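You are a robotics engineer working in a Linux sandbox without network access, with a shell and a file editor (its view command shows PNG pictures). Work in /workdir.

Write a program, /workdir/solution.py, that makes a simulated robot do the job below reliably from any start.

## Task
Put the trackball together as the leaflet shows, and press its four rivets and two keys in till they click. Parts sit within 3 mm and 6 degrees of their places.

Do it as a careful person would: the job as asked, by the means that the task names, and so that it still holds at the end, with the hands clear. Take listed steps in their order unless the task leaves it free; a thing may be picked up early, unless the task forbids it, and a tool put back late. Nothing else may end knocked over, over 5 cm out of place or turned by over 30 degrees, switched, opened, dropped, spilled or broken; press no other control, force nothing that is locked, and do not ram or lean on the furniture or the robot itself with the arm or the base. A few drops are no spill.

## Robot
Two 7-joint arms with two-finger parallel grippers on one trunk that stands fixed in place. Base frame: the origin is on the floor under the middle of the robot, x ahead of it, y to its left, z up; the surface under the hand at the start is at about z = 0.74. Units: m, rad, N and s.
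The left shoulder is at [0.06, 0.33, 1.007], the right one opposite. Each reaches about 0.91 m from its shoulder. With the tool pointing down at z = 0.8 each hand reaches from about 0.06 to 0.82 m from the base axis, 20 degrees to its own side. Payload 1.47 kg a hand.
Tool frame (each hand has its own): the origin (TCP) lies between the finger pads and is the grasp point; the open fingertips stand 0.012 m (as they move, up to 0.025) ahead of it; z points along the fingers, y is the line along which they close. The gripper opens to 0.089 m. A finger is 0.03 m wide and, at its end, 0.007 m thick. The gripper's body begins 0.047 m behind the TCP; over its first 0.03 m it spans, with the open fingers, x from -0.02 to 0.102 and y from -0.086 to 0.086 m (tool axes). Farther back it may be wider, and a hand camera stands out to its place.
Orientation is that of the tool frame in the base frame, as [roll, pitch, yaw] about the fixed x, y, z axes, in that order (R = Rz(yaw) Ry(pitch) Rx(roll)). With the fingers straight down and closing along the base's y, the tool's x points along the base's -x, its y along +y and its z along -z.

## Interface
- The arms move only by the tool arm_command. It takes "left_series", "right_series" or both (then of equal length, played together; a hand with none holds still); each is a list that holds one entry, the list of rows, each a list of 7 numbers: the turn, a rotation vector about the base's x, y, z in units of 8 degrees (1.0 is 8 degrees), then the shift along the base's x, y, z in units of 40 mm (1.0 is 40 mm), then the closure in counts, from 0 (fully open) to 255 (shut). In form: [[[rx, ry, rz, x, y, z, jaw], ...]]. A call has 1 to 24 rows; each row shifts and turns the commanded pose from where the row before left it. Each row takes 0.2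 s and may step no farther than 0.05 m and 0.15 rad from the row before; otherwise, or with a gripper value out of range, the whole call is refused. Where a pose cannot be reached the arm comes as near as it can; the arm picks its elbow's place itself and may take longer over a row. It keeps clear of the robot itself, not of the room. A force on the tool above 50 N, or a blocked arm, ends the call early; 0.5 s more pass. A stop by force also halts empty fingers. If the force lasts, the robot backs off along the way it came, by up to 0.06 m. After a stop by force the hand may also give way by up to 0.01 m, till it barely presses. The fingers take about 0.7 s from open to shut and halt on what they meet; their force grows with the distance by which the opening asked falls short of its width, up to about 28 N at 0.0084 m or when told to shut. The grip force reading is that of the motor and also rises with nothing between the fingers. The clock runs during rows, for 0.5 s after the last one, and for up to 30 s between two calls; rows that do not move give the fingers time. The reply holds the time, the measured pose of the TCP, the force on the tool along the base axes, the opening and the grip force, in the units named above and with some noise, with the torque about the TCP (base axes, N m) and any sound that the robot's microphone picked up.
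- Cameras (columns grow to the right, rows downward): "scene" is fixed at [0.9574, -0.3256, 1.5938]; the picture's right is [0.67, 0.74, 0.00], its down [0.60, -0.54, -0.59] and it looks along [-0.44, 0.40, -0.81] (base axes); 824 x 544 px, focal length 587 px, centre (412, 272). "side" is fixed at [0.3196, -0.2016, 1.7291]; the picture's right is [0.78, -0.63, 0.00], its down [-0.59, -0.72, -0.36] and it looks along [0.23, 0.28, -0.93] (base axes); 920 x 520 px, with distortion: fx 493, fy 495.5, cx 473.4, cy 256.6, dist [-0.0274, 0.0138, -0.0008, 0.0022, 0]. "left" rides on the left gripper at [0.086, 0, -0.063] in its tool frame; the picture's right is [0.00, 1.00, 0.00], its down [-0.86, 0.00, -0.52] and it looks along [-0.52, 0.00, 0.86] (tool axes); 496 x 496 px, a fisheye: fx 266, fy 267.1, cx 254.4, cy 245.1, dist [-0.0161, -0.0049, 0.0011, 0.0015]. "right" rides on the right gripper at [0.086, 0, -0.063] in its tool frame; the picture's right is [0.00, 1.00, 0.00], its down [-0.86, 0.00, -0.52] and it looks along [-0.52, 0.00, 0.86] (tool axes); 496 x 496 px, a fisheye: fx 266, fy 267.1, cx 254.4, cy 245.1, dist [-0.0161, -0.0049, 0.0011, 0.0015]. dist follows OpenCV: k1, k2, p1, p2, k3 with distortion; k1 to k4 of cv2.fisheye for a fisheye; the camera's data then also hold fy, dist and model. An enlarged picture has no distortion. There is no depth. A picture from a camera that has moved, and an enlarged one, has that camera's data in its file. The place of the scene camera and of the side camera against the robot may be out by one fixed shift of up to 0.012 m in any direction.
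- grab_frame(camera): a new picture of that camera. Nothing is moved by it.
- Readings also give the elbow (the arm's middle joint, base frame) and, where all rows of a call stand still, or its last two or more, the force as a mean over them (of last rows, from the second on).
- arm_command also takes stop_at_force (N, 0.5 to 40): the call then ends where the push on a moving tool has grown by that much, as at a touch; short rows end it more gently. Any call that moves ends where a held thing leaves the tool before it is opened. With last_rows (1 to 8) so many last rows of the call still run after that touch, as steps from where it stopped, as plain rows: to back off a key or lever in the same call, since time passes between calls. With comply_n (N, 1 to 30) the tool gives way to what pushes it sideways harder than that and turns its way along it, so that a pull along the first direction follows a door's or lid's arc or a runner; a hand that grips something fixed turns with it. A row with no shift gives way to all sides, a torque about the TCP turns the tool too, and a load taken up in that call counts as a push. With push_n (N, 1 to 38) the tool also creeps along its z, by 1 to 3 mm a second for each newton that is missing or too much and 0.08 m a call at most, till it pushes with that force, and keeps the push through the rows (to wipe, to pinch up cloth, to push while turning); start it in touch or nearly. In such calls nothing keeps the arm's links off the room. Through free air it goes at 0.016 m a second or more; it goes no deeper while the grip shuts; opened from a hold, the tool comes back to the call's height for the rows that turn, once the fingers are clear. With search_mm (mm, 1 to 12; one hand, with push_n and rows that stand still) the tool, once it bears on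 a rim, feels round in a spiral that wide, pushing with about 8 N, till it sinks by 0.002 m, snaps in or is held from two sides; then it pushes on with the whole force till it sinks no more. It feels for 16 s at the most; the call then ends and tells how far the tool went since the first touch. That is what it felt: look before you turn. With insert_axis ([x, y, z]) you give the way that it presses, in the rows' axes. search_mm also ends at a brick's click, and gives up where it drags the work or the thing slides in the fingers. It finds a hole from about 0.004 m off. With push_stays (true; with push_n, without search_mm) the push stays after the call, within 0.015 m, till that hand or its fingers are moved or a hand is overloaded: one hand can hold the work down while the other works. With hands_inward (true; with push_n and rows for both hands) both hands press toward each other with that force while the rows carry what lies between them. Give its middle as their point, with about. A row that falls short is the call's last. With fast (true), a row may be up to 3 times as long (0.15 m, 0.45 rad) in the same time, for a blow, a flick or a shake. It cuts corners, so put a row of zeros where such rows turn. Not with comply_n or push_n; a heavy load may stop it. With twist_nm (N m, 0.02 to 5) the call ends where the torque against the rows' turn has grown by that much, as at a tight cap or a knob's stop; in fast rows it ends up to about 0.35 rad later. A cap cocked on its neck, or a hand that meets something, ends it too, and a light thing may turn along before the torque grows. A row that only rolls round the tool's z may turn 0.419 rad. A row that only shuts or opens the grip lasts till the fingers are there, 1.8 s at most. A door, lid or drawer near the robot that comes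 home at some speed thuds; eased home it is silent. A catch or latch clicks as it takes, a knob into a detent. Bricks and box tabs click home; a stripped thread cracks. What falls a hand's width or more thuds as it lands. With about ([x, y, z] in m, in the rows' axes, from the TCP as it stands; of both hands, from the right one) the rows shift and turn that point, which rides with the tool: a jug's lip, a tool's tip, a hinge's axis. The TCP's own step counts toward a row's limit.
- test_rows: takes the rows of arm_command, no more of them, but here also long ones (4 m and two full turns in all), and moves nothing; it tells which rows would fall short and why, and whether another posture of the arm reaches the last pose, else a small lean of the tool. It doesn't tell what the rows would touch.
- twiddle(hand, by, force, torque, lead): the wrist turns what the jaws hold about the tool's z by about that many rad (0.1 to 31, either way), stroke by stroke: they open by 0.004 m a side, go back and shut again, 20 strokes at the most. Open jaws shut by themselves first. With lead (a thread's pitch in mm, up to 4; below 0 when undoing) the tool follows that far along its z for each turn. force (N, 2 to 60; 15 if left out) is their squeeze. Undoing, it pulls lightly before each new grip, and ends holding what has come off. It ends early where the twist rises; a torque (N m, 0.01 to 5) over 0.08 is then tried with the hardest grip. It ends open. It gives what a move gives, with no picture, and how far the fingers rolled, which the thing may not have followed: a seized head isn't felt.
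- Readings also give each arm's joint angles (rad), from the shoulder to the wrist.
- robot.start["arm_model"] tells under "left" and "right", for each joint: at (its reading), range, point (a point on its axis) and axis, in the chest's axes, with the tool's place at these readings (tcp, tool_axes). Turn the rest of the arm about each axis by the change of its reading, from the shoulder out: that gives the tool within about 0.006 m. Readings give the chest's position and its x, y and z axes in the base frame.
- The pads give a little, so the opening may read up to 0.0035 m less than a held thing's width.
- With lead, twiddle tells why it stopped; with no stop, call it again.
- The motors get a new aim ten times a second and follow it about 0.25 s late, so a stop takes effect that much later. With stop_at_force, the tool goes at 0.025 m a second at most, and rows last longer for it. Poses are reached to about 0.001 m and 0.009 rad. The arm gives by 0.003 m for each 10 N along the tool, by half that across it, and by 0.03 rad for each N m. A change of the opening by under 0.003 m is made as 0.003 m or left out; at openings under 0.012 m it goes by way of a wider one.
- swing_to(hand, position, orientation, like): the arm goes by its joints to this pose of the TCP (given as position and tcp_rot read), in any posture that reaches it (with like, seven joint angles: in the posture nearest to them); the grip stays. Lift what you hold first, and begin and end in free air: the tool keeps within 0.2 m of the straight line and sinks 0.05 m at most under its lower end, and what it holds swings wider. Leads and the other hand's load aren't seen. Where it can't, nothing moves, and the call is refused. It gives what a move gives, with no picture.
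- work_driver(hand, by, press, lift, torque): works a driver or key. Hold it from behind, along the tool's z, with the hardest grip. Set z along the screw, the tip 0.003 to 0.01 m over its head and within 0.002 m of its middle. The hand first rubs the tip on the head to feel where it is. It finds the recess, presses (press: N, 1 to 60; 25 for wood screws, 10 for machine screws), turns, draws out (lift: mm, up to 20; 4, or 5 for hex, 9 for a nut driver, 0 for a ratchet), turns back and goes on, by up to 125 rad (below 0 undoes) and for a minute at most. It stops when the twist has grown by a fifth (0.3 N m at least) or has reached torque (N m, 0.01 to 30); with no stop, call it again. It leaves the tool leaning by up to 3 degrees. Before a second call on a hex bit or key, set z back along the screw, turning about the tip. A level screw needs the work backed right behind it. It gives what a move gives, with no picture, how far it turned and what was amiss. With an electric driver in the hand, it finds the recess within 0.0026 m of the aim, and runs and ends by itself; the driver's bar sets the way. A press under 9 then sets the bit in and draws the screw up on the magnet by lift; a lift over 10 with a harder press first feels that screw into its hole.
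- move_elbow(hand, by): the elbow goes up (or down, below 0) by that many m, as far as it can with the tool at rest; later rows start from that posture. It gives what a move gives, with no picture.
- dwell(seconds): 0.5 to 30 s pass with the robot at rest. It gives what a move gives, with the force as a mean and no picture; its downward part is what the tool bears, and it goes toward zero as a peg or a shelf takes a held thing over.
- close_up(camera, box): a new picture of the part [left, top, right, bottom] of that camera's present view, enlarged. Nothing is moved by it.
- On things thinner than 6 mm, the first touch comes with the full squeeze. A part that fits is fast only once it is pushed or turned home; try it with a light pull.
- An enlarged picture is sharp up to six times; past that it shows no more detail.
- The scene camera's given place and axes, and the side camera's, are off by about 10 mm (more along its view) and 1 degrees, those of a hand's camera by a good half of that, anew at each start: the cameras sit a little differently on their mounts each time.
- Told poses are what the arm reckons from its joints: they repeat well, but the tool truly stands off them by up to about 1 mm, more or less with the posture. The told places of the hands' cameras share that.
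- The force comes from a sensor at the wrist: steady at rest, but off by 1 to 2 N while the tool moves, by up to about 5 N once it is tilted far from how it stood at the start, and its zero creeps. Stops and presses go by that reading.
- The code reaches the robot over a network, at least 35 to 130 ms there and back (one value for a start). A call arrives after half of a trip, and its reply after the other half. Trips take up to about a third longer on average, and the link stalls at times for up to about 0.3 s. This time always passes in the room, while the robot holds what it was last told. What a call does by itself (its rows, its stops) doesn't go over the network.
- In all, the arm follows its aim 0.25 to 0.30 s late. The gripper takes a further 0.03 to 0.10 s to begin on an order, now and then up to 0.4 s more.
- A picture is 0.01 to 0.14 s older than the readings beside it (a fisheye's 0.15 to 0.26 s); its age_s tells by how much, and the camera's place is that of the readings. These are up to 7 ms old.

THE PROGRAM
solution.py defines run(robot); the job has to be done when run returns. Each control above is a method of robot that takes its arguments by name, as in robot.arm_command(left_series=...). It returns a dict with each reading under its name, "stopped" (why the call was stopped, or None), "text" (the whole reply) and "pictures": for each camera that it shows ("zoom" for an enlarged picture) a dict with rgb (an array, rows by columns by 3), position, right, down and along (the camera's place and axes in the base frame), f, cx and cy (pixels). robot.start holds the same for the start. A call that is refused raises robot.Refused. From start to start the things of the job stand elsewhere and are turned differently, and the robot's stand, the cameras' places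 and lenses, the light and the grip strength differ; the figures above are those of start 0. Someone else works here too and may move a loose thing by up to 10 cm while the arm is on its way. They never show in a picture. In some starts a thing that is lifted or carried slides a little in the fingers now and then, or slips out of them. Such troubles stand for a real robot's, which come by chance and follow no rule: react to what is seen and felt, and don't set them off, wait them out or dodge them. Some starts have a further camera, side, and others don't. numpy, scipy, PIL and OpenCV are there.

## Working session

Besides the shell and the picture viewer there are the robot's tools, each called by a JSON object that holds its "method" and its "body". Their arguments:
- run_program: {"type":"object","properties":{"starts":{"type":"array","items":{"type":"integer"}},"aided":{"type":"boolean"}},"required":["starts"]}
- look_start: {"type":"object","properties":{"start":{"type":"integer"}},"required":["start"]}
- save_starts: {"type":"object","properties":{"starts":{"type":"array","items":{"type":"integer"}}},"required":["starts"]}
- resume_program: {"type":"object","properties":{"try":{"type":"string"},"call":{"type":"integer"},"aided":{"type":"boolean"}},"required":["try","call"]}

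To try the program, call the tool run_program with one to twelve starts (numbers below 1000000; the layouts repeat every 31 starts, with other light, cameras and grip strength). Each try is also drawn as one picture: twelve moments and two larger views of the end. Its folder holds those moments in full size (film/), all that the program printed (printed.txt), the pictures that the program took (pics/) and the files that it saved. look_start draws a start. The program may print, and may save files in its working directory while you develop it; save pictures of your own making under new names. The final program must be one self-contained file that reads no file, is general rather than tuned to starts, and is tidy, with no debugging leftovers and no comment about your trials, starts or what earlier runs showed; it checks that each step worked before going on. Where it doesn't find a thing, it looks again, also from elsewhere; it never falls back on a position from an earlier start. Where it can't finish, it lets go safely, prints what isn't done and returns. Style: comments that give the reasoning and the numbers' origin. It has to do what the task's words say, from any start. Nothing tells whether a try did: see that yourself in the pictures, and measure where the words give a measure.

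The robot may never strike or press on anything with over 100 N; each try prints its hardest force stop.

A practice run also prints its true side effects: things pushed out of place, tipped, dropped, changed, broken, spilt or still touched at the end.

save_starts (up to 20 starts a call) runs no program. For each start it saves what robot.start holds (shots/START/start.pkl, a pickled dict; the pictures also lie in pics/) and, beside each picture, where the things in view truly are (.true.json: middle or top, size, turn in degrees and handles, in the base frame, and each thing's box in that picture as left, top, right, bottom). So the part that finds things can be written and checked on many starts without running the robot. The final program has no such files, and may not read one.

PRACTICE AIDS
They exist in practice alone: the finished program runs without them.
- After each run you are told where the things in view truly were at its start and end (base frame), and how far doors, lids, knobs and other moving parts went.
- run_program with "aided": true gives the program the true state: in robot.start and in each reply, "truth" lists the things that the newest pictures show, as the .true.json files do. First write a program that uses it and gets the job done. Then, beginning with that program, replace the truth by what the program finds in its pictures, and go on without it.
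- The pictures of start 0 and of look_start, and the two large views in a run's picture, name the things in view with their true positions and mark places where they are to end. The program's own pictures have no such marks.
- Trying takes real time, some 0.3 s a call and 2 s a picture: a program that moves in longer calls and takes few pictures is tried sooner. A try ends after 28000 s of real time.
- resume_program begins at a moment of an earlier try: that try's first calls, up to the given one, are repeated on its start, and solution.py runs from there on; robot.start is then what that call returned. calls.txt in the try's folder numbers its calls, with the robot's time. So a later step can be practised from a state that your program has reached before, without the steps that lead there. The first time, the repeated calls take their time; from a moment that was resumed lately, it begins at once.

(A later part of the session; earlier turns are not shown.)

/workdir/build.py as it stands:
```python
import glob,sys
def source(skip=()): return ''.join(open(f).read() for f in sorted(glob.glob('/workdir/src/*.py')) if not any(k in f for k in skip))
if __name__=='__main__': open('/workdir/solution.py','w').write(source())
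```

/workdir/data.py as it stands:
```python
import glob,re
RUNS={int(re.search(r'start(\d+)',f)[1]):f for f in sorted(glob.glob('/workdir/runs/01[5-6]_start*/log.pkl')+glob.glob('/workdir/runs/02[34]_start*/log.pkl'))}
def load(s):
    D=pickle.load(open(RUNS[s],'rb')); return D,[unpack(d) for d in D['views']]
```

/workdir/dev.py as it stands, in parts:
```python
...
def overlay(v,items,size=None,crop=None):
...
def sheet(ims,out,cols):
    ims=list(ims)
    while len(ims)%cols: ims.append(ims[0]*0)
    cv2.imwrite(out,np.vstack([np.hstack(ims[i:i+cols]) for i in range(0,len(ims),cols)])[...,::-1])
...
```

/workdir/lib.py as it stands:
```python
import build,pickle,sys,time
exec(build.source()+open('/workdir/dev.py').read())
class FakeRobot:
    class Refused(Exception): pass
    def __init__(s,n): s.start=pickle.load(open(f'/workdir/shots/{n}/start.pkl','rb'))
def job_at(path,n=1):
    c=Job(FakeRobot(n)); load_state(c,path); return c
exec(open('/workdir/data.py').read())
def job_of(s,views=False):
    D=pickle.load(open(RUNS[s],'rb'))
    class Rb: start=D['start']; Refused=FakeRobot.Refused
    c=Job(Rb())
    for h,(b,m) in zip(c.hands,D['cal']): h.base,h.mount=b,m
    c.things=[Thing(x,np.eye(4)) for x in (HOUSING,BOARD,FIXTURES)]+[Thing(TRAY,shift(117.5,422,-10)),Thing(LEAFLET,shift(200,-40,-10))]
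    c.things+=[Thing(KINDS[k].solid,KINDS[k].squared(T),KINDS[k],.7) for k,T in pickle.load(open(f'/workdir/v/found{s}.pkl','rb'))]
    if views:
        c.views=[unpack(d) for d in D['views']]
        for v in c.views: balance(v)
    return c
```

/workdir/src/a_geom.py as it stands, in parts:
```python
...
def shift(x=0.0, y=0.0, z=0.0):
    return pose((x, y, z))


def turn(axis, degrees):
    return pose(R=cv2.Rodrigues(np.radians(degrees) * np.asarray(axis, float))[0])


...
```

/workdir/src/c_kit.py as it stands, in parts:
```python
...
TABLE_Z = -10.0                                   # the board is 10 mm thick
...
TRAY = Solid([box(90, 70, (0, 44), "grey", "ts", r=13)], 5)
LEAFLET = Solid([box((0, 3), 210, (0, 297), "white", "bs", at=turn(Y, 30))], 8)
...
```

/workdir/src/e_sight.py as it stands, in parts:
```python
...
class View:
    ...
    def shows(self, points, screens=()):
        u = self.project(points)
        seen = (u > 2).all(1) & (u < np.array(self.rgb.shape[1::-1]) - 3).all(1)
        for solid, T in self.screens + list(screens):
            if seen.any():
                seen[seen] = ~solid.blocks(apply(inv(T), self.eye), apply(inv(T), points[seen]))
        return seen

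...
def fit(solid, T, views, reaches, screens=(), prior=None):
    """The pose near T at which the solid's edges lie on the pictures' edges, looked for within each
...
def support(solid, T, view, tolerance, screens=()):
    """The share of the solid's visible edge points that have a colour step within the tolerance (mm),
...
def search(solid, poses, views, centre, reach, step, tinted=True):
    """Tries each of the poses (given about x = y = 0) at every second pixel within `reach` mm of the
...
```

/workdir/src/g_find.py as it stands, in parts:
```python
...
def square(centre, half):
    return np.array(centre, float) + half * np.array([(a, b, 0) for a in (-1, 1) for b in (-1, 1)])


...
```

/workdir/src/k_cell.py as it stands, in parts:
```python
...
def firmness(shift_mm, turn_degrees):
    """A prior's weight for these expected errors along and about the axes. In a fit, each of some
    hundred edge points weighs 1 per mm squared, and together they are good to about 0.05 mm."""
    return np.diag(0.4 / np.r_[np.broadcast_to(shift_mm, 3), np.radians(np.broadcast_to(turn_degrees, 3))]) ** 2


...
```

View /workdir/v/m0.png

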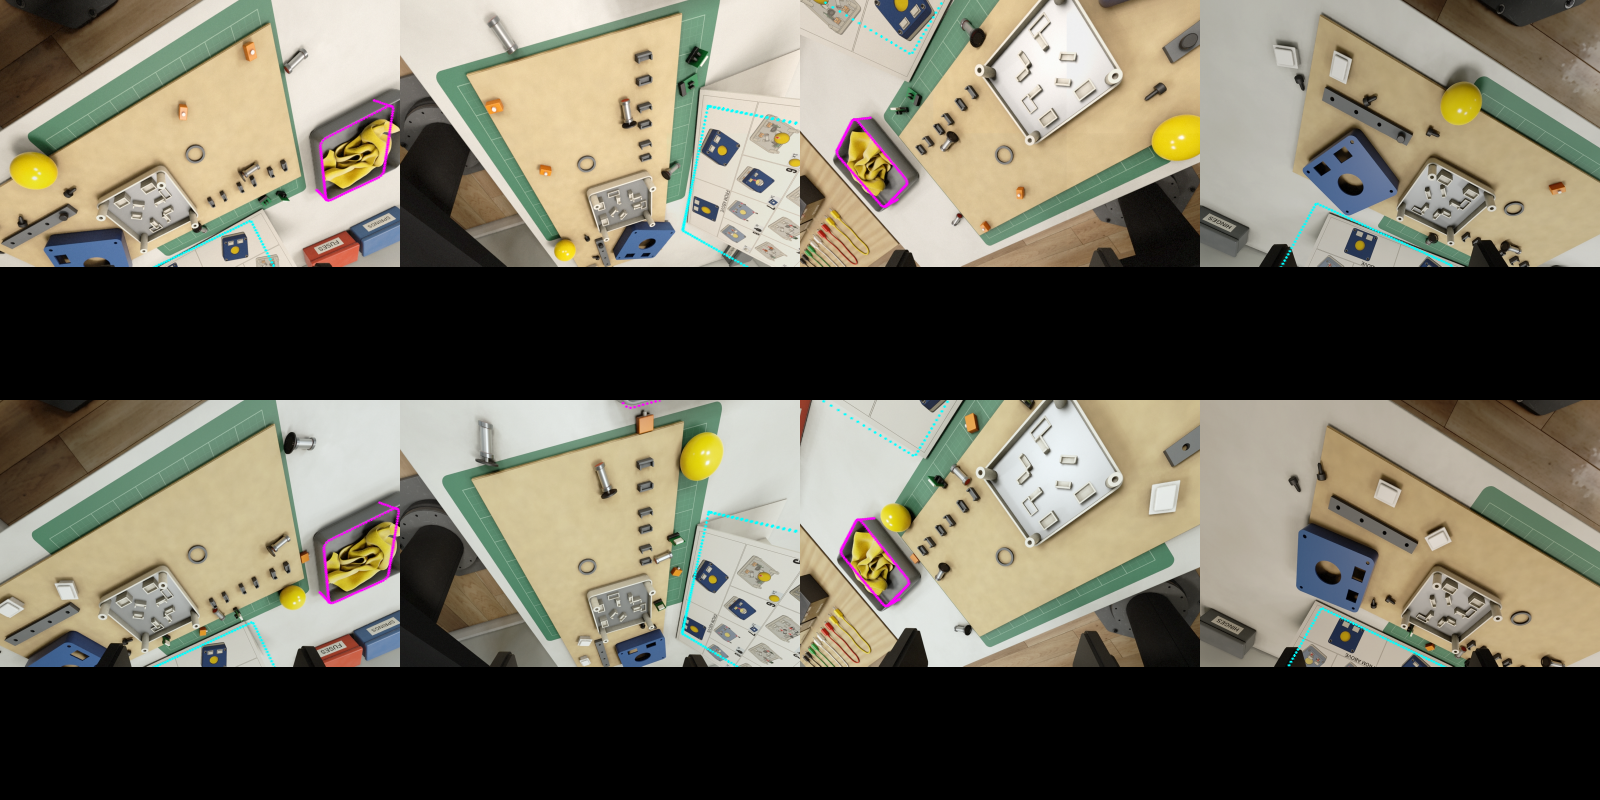

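```bash
cd /workdir && cat > t17.py <<'E'
from lib import *
ims=[]
for s in map(int,sys.argv[1:]):
    c=job_of(s,True); t0=time.process_time(); out=[]
    for solid,centre in ((TRAY,(100,420,30)),(LEAFLET,(200,-40,0))):
        centre=np.array(centre,float)
        views=[v for v in c.views if v.shows(square(centre,60)).sum()>=2]
        poses=np.array([shift(z=TABLE_Z)@turn(Z,a) for a in range(-16,17,2)])
        P,S=search(solid,poses,views,centre,100,2.5,False)
        T=fit(solid,P[0],views,(8,6,4,3,2),(),(P[0],firmness((20,20,.3),(.1,.1,5))))
        sup=np.array([support(solid,T,v,1.5) for v in views]); out.append((solid,T))
        print(s,len(views),S[0].round(2),T[:3,3].round(1),np.degrees(np.arctan2(T[1,0],T[0,0])).round(1),np.average(sup[:,0],weights=sup[:,1]+1e-9).round(2),end=' | ')
    print(round(time.process_time()-t0,1))
    for k,(o,cen,r) in zip((0,3,1,4),[(0,(117,422,30),130),(0,(117,422,30),130),(1,(200,50,0),220),(1,(200,-100,0),220)]):
        ims.append(overlay(c.views[k],out,380,(np.array(cen,float),r)))
sheet(ims[:12],'v/m0.png',4)
E
python3 t17.py 8 30 6 1 2 3 4 5
```

```text
8 3 0.7 [119.8 423.1 -13.3] 0.3 0.7 | 8 6 0.4 [186.7  53.6  -9.8] 7.8 0.45 | 1.2
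30 2 0.79 [117.8 422.5 -11.8] 0.0 0.69 | 30 6 0.41 [178.1  53.9  -7.3] -0.6 0.58 | 1.2
6 3 0.7 [118.3 422.5 -12.7] 0.1 0.78 | 6 6 0.41 [184.7  58.9  -9.6] 4.6 0.46 | 1.1
1 3 0.69 [117.8 422.6 -11.2] 0.1 0.69 | 1 6 0.42 [190.5  10.3  -8.5] 0.1 0.61 | 1.1
2 2 0.73 [117.9 422.7 -12.1] 0.2 0.73 | 2 6 0.41 [180.7  26.6  -9.9] 5.0 0.36 | 1.0
3 2 0.75 [117.  421.9 -11.4] 0.1 0.75 | 3 6 0.39 [124.9  31.7  -1.4] 0.0 0.59 | 1.1
4 3 0.67 [117.5 422.3 -11.3] -0.0 0.69 | 4 6 0.4 [185.2  42.9  -9.9] -0.1 0.51 | 1.1
5 3 0.67 [119.7 422.8 -12.9] 0.2 0.81 | 5 6 0.37 [185.1 -17.9  -9.9] 0.2 0.54 | 1.2
```

View /workdir/v/m0.png

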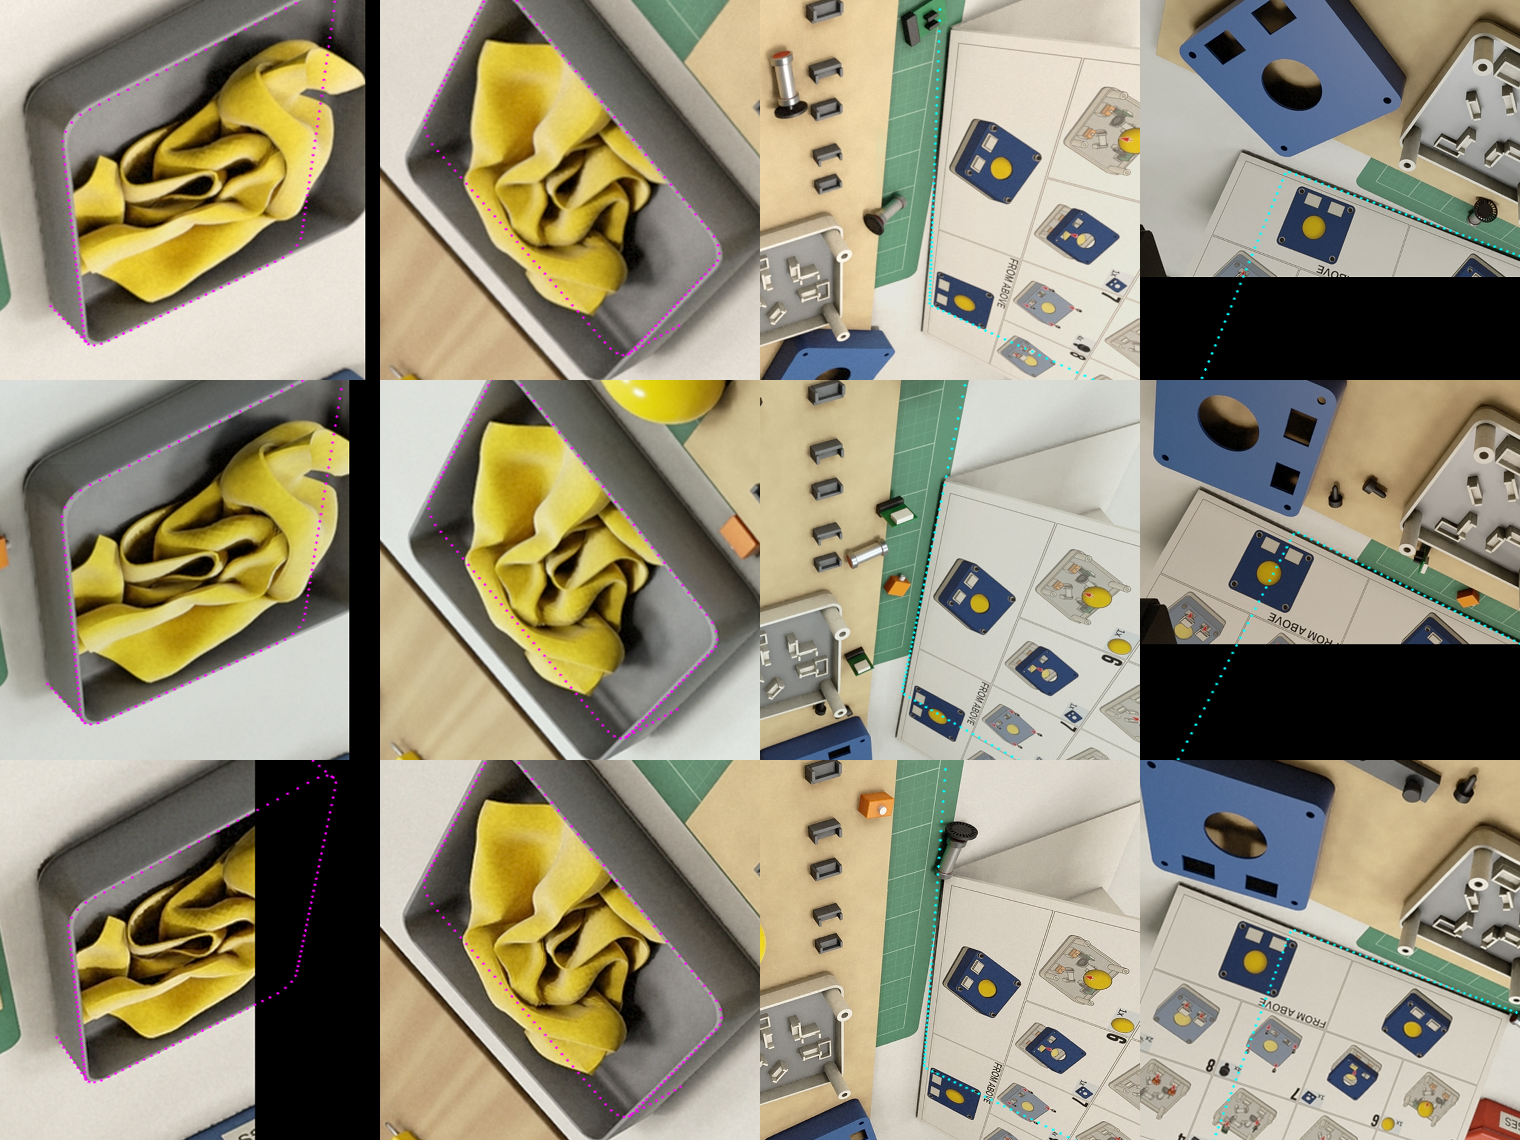

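```bash
cd /workdir; cat /tmp/a.txt | tail -40; cat /tmp/b.txt | tail -40; ls /tmp/bash_jobs.1000/5f9a51a2c03e; wc -l src/*.py
```

```text
30 OK 19 83s swi:l16/30>REST swi:l20/16>REST riv:r14/62>10 riv:r14/59>30 riv:r14/20>REST riv:r14/53>20 riv:r14/1>REST riv:l14/63>10 
0 OK 17 39s riv:r14/52>20 riv:r14/50>40 riv:r14/9>REST riv:r14/63>10 riv:r14/18>REST riv:l14/63>10 
1 OK 18 53s riv:r14/60>10 riv:r14/1>REST riv:l14/63>10 riv:r14/20>REST riv:r14/63>10 riv:r22/0>REST riv:l14/60>30 
2 OK 16 28s riv:r14/62>10 riv:r14/62>10 riv:r14/59>30 riv:r14/20>REST riv:l14/63>10 
3 OK 18 60s riv:l14/60>30 riv:l14/59>30 riv:r14/22>REST riv:r14/63>10 riv:r22/2>REST riv:l14/60>30 key:r36/30>REST 
4 OK 21 59s swi:l12/30>REST riv:r14/19>REST riv:r14/63>10 riv:r14/1>REST riv:l14/63>10 riv:r14/0>REST riv:r14/63>10 riv:r6/30>REST riv:r14/0>REST riv:r14/13>60 
5 OK 21 62s riv:r14/59>30 riv:l14/60>30 riv:r22/30>REST riv:r14/20>REST riv:r14/13>60 riv:r14/19>REST riv:l14/13>60 key:r36/17>REST key:r36/3>REST key:l36/45>REST 
6 OK 18 36s cov:r40/20>REST riv:r14/4>0 riv:r14/41>30 riv:r14/8>REST riv:r14/13>60 riv:r14/1>REST riv:l14/13>60 
7 OK 16 32s riv:r14/12>60 riv:r14/12>60 riv:r14/60>30 riv:r14/20>REST riv:r14/13>60 
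8 OK 18 70s sen:l22/1>REST sen:r22/30>REST riv:r14/2>0 riv:r14/59>30 riv:r14/34>40 riv:l6/1>REST riv:l14/60>30 
9 OK 19 48s sen:l22/30>REST cov:r46/20>REST riv:r14/52>20 riv:l14/59>30 riv:r14/12>REST riv:r14/13>60 riv:r14/19>REST riv:l14/53>20 
10 OK 17 37s riv:r14/63>10 riv:r14/51>20 riv:r14/1>REST riv:r14/53>20 riv:r14/19>REST riv:r14/13>60 
11 OK 16 39s riv:r14/59>30 riv:r14/59>30 riv:r14/61>30 riv:r22/0>REST riv:l14/60>30 
12 OK 19 61s riv:r14/59>30 riv:r14/0>REST riv:l14/63>10 riv:r14/18>REST riv:r14/63>10 key:r36/1>REST riv:r6/2>REST riv:l14/60>30 
15 OK 19 78s sen:l10/1>REST sen:l6/59>REST riv:r14/62>10 riv:r14/60>30 riv:r14/0>REST riv:r14/63>10 riv:r6/2>REST riv:l14/60>30 
16 OK 17 55s riv:r14/62>10 riv:r14/58>30 riv:r14/30>REST riv:r14/53>20 riv:r14/11>REST riv:l14/63>10 
17 OK 20 66s sen:r22/28>REST riv:r14/61>10 riv:r14/30>REST riv:r14/13>60 riv:r14/20>REST riv:r14/63>10 riv:r6/30>REST riv:r14/20>REST riv:r14/63>10 
18 OK 21 76s sen:r22/46>REST sen:l10/19>REST sen:l6/59>REST riv:r14/51>20 riv:l14/59>30 riv:r6/30>REST riv:r14/10>REST riv:l14/13>60 riv:r14/9>REST riv:l14/13>60 
19 OK 17 45s riv:r14/52>20 riv:r14/59>30 riv:r14/1>REST riv:r14/63>10 riv:r22/1>REST riv:l14/60>30 
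20 OK 17 38s idl:l16/9>REST riv:r14/2>0 riv:r14/61>10 riv:r14/60>30 riv:r14/1>REST riv:l14/63>10 
21 OK 17 49s riv:r14/58>30 riv:r14/51>40 riv:r14/41>REST riv:l14/13>60 riv:l14/19>REST riv:l14/63>10 
22 OK 17 39s riv:r14/59>30 riv:l14/61>30 riv:r14/1>REST riv:r14/63>10 riv:r14/0>REST riv:l14/63>10 
23 OK 20 84s sen:l10/15>REST riv:r14/62>10 riv:r14/59>30 riv:r22/1>REST riv:l14/20>REST riv:r14/43>30 riv:r22/1>REST riv:l14/60>30 key:r36/16>REST 
24 OK 16 35s riv:r14/60>30 riv:r14/60>30 riv:r14/60>30 riv:r14/19>REST riv:l14/63>10 
25 OK 18 69s riv:r14/1>0 riv:r14/12>60 riv:r6/29>REST riv:r14/0>REST riv:r14/63>10 riv:r14/1>REST riv:l14/63>10 
26 OK 18 79s sen:l22/3>REST sen:r22/42>REST riv:r14/58>30 riv:l14/59>30 riv:r14/59>30 riv:r22/0>REST riv:l14/60>30 
pid
stderr
stdout
waiter
  115 src/a_geom.py
  143 src/b_solid.py
  120 src/c_kit.py
   65 src/d_arm.py
  198 src/e_sight.py
  151 src/f_hand.py
  200 src/g_find.py
  317 src/h_plan.py
  153 src/k_cell.py
  150 src/m_work.py
  135 src/n_job.py
 1747 total
```

```bash
cd /workdir; cat src/a_geom.py src/b_solid.py src/c_kit.py
```

```text
import copy
import functools
import itertools

import cv2
import numpy as np
from scipy.ndimage import map_coordinates
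from scipy.optimize import least_squares
from scipy.spatial.transform import Rotation

# ----------------------------------------------------------------------------------------------
# Poses and solids. Lengths are millimetres and angles degrees, except at the robot's interface.
# ----------------------------------------------------------------------------------------------

X, Y, Z = np.eye(3)
inv, norm = np.linalg.inv, np.linalg.norm


def pose(p=(0, 0, 0), R=np.eye(3)):
    T = np.eye(4)
    T[:3, :3], T[:3, 3] = R, p
    return T


def shift(x=0.0, y=0.0, z=0.0):
    return pose((x, y, z))


def turn(axis, degrees):
    return pose(R=cv2.Rodrigues(np.radians(degrees) * np.asarray(axis, float))[0])


def apply(T, points):
    """Points (..., 3) carried by one pose, or by a stack of poses (the stack's axis comes first)."""
    return points @ np.swapaxes(T[..., :3, :3], -1, -2) + (T[:3, 3] if T.ndim == 2 else T[..., None, :3, 3])


def nudge(T, step):
    """T shifted by step[:3] and turned about its own origin by step[3:] (rad), in the outer axes."""
    return pose(T[:3, 3] + step[:3], cv2.Rodrigues(np.array(step[3:], float))[0] @ T[:3, :3])


def gap_between(A, B):
    """The step that nudge() needs to bring A to B."""
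    return np.r_[B[:3, 3] - A[:3, 3], Rotation.from_matrix(B[:3, :3] @ A[:3, :3].T).as_rotvec()]


def unit(v):
    return v / np.maximum(norm(v, axis=-1, keepdims=True), 1e-9)


def angle(a, b):
    return np.degrees(np.arccos(np.clip((unit(a) * unit(b)).sum(-1), -1, 1)))


def spread(count):
    """Directions spread evenly over the sphere."""
    z = 1 - (2 * np.arange(count) + 1) / count
    around = np.arange(count) * np.pi * (3 - np.sqrt(5))
    return np.c_[np.sqrt(1 - z * z) * np.cos(around), np.sqrt(1 - z * z) * np.sin(around), z]


class Prism:
    """A box whose upright edges are rounded by r; with r at half its width it is a cylinder.
    `edges` names the edges worth looking for: t(op), b(ottom), s(ides). A hole is cut out of the
    prism before it; it is open at its top, and only that rim is looked for."""

    def __init__(self, T, half, r, colour, edges, hole=False):
        self.T, self.half, self.r = T, np.array(half, float), r
        self.colour, self.edges, self.hole = colour, edges, hole
        self.round = r >= max(half[:2]) - 1e-6

    def moved(self, T):
        return Prism(T @ self.T, self.half, self.r, self.colour, self.edges, self.hole)

    def rim(self, step):
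        """Points round the cross-section, and the outward normals there."""
        points, normals = [], []
        core = self.half[:2] - self.r
        for k in range(4):
            n, t = turn(Z, 90 * k)[:2, :2].T
            length = abs(t @ core)
            count = max(int(round(2 * length / step)), 2) if length > 0.5 else 0
            for s in (np.arange(count) + 0.5) / max(count, 1) * 2 - 1:
                points.append(n * (abs(n @ core) + self.r) + t * length * s)
                normals.append(n)
            count = max(int(round(1.57 * self.r / step)), 3) if self.r > 0 else 0
            for a in (np.arange(count) + 0.5) / max(count, 1) * np.pi / 2:
                normals.append(n * np.cos(a) + t * np.sin(a))
                points.append((n + t) * core + self.r * normals[-1])
        return np.pad(points, ((0, 0), (0, 1))), np.pad(normals, ((0, 0), (0, 1)))

    def corners(self):
        """Points whose convex hull is the cross-section."""
        around = np.arange(0.5, 4 if self.r == 0 else 24) * np.pi / (2 if self.r == 0 else 12)
        out = np.c_[np.cos(around), np.sin(around), 0 * around]
        return np.sign(out) * (self.half - self.r) + self.r * out

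    def distance(self, points):
        local = (points - self.T[:3, 3]) @ self.T[:3, :3]
        q = np.abs(local) - self.half
        a, b = q[..., 0] + self.r, q[..., 1] + self.r
        flat = np.hypot(np.maximum(a, 0), np.maximum(b, 0)) + np.minimum(np.maximum(a, b), 0) - self.r
        up = -local[..., 2] - self.half[2] if self.hole else q[..., 2]
        return np.hypot(np.maximum(flat, 0), np.maximum(up, 0)) + np.minimum(np.maximum(flat, up), 0)


def box(x, y, z, colour=None, edges="tbs", r=0.0, hole=False, at=np.eye(4)):
    """A prism over the ranges x, y, z; a single number stands for the range from minus to plus it."""
    low, high = np.array([(-v, v) if np.isscalar(v) else sorted(v) for v in (x, y, z)], float).T
    return Prism(at @ pose((low + high) / 2), (high - low) / 2, r, colour, "t" if hole and edges else edges, hole)


def rod(r, z, colour=None, edges="tbs", hole=False, at=np.eye(4)):
    return box(r, r, z, colour, edges, r, hole, at)


class Solid:
    """Prisms that make up one thing, with sample points on its edges (every `step` mm) and faces."""

    def __init__(self, prisms, step=2.0):
        self.prisms, self.step = prisms, step
        self.bodies = []
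        for prism in prisms:
            if prism.hole:
                self.bodies[-1][1].append(prism)
            else:
                self.bodies.append((prism, []))
        self.frames = np.array([b.T for b, _ in self.bodies])
        self.halves = np.array([b.half for b, _ in self.bodies])
        self.rounds = np.array([b.round for b, _ in self.bodies])
        self.colours = np.array([COLOURS.index(b.colour) for b, _ in self.bodies])
        self.hulls = [apply(b.T, np.vstack([b.corners() + up * b.half[2] for up in (Z, -Z)])) for b, _ in self.bodies]
        self.hull = np.vstack(self.hulls)
        self.radius = norm(self.hull, axis=1).max()
        self.sample_edges()
        self.sample_faces()

    def distance(self, points):
        result = np.full(points.shape[:-1], np.inf)
        for body, holes in self.bodies:
            d = body.distance(points)
            for hole in holes:
                d = np.maximum(d, -hole.distance(points))
            result = np.minimum(result, d)
        return result

    def sample_edges(self):
        """Each edge point has the normals of the two faces that meet there, and its body's number."""
        rows, self.barrels = [np.zeros((0, 10))], []
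        for k, (body, holes) in enumerate(self.bodies):
            for prism in [body] + holes:
                rim, out = prism.rim(self.step)
                count = max(int(round(2 * prism.half[2] / self.step)), 1)
                heights = ((np.arange(count) + 0.5) / count * 2 - 1)[:, None] * prism.half[2] * Z
                found = [(rim + up * prism.half[2], -out if prism.hole else out, up)
                         for name, up in (("t", Z), ("b", -Z)) if name in prism.edges]
                if "s" in prism.edges and prism.r == 0:
                    found += [(heights + prism.half * (a, b, 0), a * X, b * Y) for a in (-1, 1) for b in (-1, 1)]
                elif "s" in prism.edges:
                    self.barrels.append((k, heights))
                for p, n1, n2 in found:
                    R, zero = prism.T[:3, :3].T, np.zeros_like(p)
                    rows.append(np.c_[apply(prism.T, p), (zero + n1) @ R, (zero + n2) @ R, zero[:, 0] + k])
        self.edge = np.vstack(rows)

    def sample_faces(self):
        rows = []
        for k, (body, _) in enumerate(self.bodies):
            cells = [((np.arange(n) + 0.5) / n * 2 - 1) * h
                     for h, n in zip(body.half, np.maximum(np.round(1.4 * body.half / self.step), 1))]
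            rim, out = body.rim(1.4 * self.step)
            flat = np.array([(a, b, 0) for a in cells[0] for b in cells[1]])
            found = [(rim + h * Z, out) for h in cells[2]]
            found += [(flat + up * body.half[2], 0 * flat + up) for up in (Z, -Z)]
            for p, n in found:
                rows.append(np.c_[apply(body.T, p), n @ body.T[:3, :3].T, np.full(len(p), k)])
        rows = np.vstack(rows)
        keep = (self.distance(rows[:, :3] + 0.3 * rows[:, 3:6]) > 0.1) & (self.distance(rows[:, :3]) < 0.05)
        self.face = rows[keep]

    def blocks(self, eye, points, own=None, grow=0.0):
        """Whether the lines of sight from the eye to the points pass through a body other than their own."""
        R = self.frames[:, :3, :3]
        start = np.einsum("ki,kij->kj", eye - self.frames[:, :3, 3], R)[:, None]
        ray = (points - eye) @ R + 1e-9
        half = self.halves[:, None] + grow
        a, b = (-half - start) / ray, (half - start) / ray
        enter, leave = np.minimum(a, b).max(2), np.maximum(a, b).min(2)
        if self.rounds.any():
            s, d, r = start[self.rounds, :, :2], ray[self.rounds, :, :2], half[self.rounds, :, 0]
            dd, sd = (d * d).sum(2), (s * d).sum(2)
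            root = np.sqrt(np.maximum(sd * sd - dd * ((s * s).sum(2) - r * r), 0))
            enter[self.rounds] = np.maximum(enter[self.rounds], (-sd - root) / dd)
            leave[self.rounds] = np.minimum(leave[self.rounds], (-sd + root) / dd)
        hit = (enter < leave) & (leave > 0) & (enter < 1 - 0.05 / norm(points - eye, axis=1))
        if own is not None:
            hit[own, np.arange(len(points))] = False
        return hit.any(0)

    def outline(self, eye):
        """The edge points seen from the eye, and the directions across the edges there."""
        p, n1, n2, own = self.edge[:, :3], self.edge[:, 3:6], self.edge[:, 6:9], self.edge[:, 9]
        sight = unit(eye - p)
        c1, c2 = (n1 * sight).sum(1), (n2 * sight).sum(1)
        across = unit(np.cross(np.cross(n1, n2), sight))
        across *= np.sign((across * (n1 + n2)).sum(1) + 1e-9)[:, None]
        # A face seen edge-on would give two edges in one place; its far edge is left out.
        rows = [np.c_[p, across, own][np.maximum(c1, c2) > 0.06]]
        for k, heights in self.barrels:
            body = self.bodies[k][0]
            local = (eye - body.T[:3, 3]) @ body.T[:3, :3]
            far = np.hypot(local[0], local[1])
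            if far > 1.5 * body.r:
                for a in np.arctan2(local[1], local[0]) + np.array([-1, 1]) * np.arccos(body.r / far):
                    n = np.array([np.cos(a), np.sin(a), 0])
                    p = heights + np.sign(n) * (body.half - body.r) + n * body.r
                    rows.append(np.c_[apply(body.T, p), np.tile(np.r_[body.T[:3, :3] @ n, k], (len(p), 1))])
        rows = np.vstack(rows)
        seen = ~self.blocks(eye, rows[:, :3], rows[:, 6].astype(int), -0.02)
        return rows[seen, :3], rows[seen, 3:6]

    def surface(self, eye):
        """The face points seen from the eye, with their colours and the share of the view that each takes."""
        p, n, own = self.face[:, :3], self.face[:, 3:6], self.face[:, 6].astype(int)
        facing = (n * unit(eye - p)).sum(1)
        p, own, facing = p[facing > 0.15], own[facing > 0.15], facing[facing > 0.15]
        seen = ~self.blocks(eye, p, own, -0.02)
        return p[seen], self.colours[own[seen]], facing[seen]


class Sphere:
    """A ball, with the same means as a Solid."""

    def __init__(self, radius, colour):
        self.radius, self.colours = radius, np.array([COLOURS.index(colour)])
        self.T, self.half, self.bodies = np.eye(4), np.full(3, radius), [(self, [])]
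        self.face = np.c_[radius * spread(400), spread(400)]
        self.hull = self.face[:, :3]
        self.hulls = [self.hull]

    def distance(self, points):
        return norm(points, axis=-1) - self.radius

    def blocks(self, eye, points):
        ray = points - eye
        nearest = eye + ray * np.clip(-(ray @ eye) / (ray * ray).sum(1), 0, 1)[:, None]
        return norm(nearest, axis=1) < self.radius

    def outline(self, eye):
        first = unit(np.cross(eye, [0.36, 0.48, 0.8]))
        around, rise = np.linspace(0, 2 * np.pi, 90, endpoint=False)[:, None], self.radius / norm(eye)
        out = (first * np.cos(around) + np.cross(unit(eye), first) * np.sin(around)) * np.sqrt(1 - rise ** 2) + rise * unit(eye)
        return self.radius * out, out

    def surface(self, eye):
        facing = self.face[:, 3:] @ unit(eye)
        return self.face[facing > 0.3, :3], np.repeat(self.colours, (facing > 0.3).sum()), facing[facing > 0.3]


# ----------------------------------------------------------------------------------------------
# The kit and the gripper. All sizes come from fitting these shapes to enlarged pictures from several
# sides. The kit's frame has its origin on the board under the middle of the housing, z up, with
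# the switch sockets toward -x.
# ----------------------------------------------------------------------------------------------

COLOURS = [None, "black", "white", "steel", "orange", "green", "yellow", "blue", "grey", "red"]
BOARD_RGB = np.array([181.0, 160.0, 128.0])       # the board's colour when white is white
TABLE_Z = -10.0                                   # the board is 10 mm thick
ALONG_X = turn(Y, 90)                             # lays a rod along x
POSTS = [shift(61 * a, 63 * b) for a in (-1, 1) for b in (-1, 1)]
SWITCH_SOCKETS = [shift(-51, 30 * b) for b in (-1, 1)]
SENSOR_SOCKETS = [shift(55, -27) @ turn(Z, 90), shift(-15, 43) @ turn(Z, 180)]     # +y faces the wheel
ENCODER_CRADLES = [shift(37, -4) @ turn(Z, -90), shift(8, 25) @ turn(Z, 180)]      # +x faces the sensor
IDLER_CRADLE = shift(-12.5, -24.5) @ turn(Z, -45)
BALL_XY, BALL_R = shift(8, -4), 28.5
FLOOR_Z, WALL_Z, COVER_HEIGHT = 7.6, 24.0, 33.0
COVER_Z = WALL_Z + COVER_HEIGHT


def cradle(at, base, colour):
    """Two seats for a roller's bearings, each a pedestal between two cheeks and an end wall."""
    prisms = []
    for a in (-1, 1):
        prisms += [box((17.5 * a, 20 * a), 10.7, (base, base + 12.5), colour, at=at),
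                   box((11 * a, 17.5 * a), 8.5, (base, base + 8.4), colour, "t", at=at)]
        prisms += [box((11 * a, 17.5 * a), (8.5 * b, 10.7 * b), (base, base + 15.3), colour, at=at) for b in (-1, 1)]
    return prisms


def housing_shell():
    prisms = []
    for a in (-1, 1):
        prisms += [box((70 * a, 73 * a), 63, (0, WALL_Z), "white", "t"),
                   box(61, (72 * a, 75 * a), (0, WALL_Z), "white", "t")]
    for at in POSTS:
        prisms += [rod(7.5, (FLOOR_Z, 54.25), "white", "ts", at=at), rod(3.3, (40, 54.25), hole=True, at=at)]
    return prisms


def housing_inside():
    prisms = [box(70, 72, (0, FLOOR_Z), "grey", "")]
    for at in SWITCH_SOCKETS:
        prisms += [box(8.5, 12.5, (FLOOR_Z, 26), "white", at=at), box(6.5, 10.5, (20, 26), hole=True, at=at)]
    for at in SENSOR_SOCKETS:
        prisms += [box(13.5, 7.5, (FLOOR_Z, 13), "white", at=at), box(11.5, 5.5, (FLOOR_Z, 13), hole=True, at=at)]
    for at in ENCODER_CRADLES + [IDLER_CRADLE]:
        prisms += cradle(at, FLOOR_Z, "white")
    return prisms


def roller():
    """A steel barrel with a bearing at each end; the bearings have red seals."""
    prisms = [rod(6, 12, "steel", "s", at=ALONG_X)]
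    for a in (-1, 1):
        prisms += [rod(8, (12 * a, 17 * a), "steel", at=ALONG_X),
                   rod(6.4, (16.8 * a, 17.1 * a), "red", "t" if a > 0 else "b", at=ALONG_X)]
    return prisms


HOUSING = Solid(housing_shell() + housing_inside(), 2.5)
IDLER = Solid(roller(), 1.5)
ENCODER = Solid(roller() + [rod(1.5, (17, 22), "steel", "s", at=ALONG_X), rod(13, (22, 24), "black", at=ALONG_X)], 1.5)
SENSOR = Solid([box(11, 5, (-16, -9), "black"), box(11, 0.8, (-9, 16), "green"),
                box(7.2, (-4.8, -0.8), (4.5, 14.5), "white")]
               + [box((2.4 * a, 4.9 * a), (0.8, 9), (-2, 6), "black") for a in (-1, 1)], 1.5)
SWITCH = Solid([box(10, 6, (-10, 6), "orange"), rod(2.6, (6, 10), "white")], 1.5)
KEY = Solid([box(14.5, 10.5, (-10, 3), "white"), box(18, 14, (3, 5), "white"),
             box(14, 10, (6.8, 10), "white", r=1.5)], 2.0)
RIVET = Solid([rod(7, (3.5, 11), "black"), rod(2.95, (-8.5, 3.5), "black", "s"),
               rod(1.5, (-11.5, -8.5), "black", "b")], 1.0)
COVER = Solid([box(73, 75, (0, COVER_HEIGHT), "blue", r=12), rod(27.5, (0, COVER_HEIGHT), hole=True, at=BALL_XY)]
              + [box(11.1, 15.1, (0, COVER_HEIGHT), hole=True, at=at) for at in SWITCH_SOCKETS]
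              + [rod(3.2, (0, COVER_HEIGHT), hole=True, at=at) for at in POSTS], 3.0)

BALL = Sphere(BALL_R, "yellow")

# The leaflet's steps, in its order: each part's pose when it is in its place. A sensor's foot all but
# touches the wheel, so it goes a quarter of a millimetre toward the far side of its socket.
STEPS = ([("encoder", at @ shift(z=24)) for at in ENCODER_CRADLES] + [("idler", IDLER_CRADLE @ shift(z=24))]
         + [("sensor", at @ shift(0, -0.25, FLOOR_Z + 16)) for at in SENSOR_SOCKETS]
         + [("switch", at @ turn(Z, 90) @ shift(z=30)) for at in SWITCH_SOCKETS]
         + [("ball", BALL_XY @ shift(z=42.7)), ("cover", shift(z=WALL_Z))]
         + [("rivet", at @ shift(z=COVER_Z - 3.5)) for at in POSTS]
         + [("key", at @ turn(Z, 90) @ shift(z=COVER_Z - 3)) for at in SWITCH_SOCKETS])

# The housing is fixed on a board, which also bears spare cradles, a ring and a rack for rivets.
BOARD = Solid([box((-175, 125), 320, (TABLE_Z, 0), edges="")], 40)
FIXTURES = Solid([prism for y in (126, 198, 270) for prism in cradle(shift(65, y) @ turn(Z, 90), 0, "grey")]
                 + [rod(18, (0, 5), "grey", at=shift(-55, 135)), rod(14, (0, 5), hole=True, at=shift(-55, 135)),
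                    box((-91, -69), (-287, -123), (0, 9.3), "grey")]
                 + [rod(3.3, (0, 9.3), hole=True, at=shift(-80, -139 - 44 * k)) for k in range(4)], 2.0)
# Beside the board stand a tray and the leaflet, an A3 sheet that leans back by 30 degrees.
TRAY = Solid([box(90, 70, (0, 44), "grey", "ts", r=13)], 5)
LEAFLET = Solid([box((0, 3), 210, (0, 297), "white", "bs", at=turn(Y, 30))], 8)

PAD_HALF, PAD_LENGTH, PAD_CORNER = 15.5, 38.0, 4.0


def tip_of(gap):
    """How far the fingertips stand ahead of the TCP: they swing on 55 mm links, from 12 mm when
    open to 25 mm at an opening of 17.9 mm."""
    return np.sqrt(55.0 ** 2 - (gap / 2 - 8.93) ** 2) - 30.04


def fingers(gap):
    """The last 9 mm of a finger are the pad alone, 7 mm thick; behind that it is 13 mm."""
    tip, prisms = tip_of(gap), []
    for b in (-1, 1):
        upright = shift(0, b * (gap / 2 + 3.5), tip - PAD_LENGTH / 2) @ turn(X, -90)
        prisms += [box(PAD_HALF, PAD_LENGTH / 2, 3.5, "black", r=PAD_CORNER, at=upright),
                   box(10, (b * (gap / 2 + 7), b * (gap / 2 + 13)), (tip - PAD_LENGTH, tip - 9), "black", "")]
    return prisms


@functools.cache
def finger_solid(gap):
    return Solid(fingers(gap), 3.0)
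```

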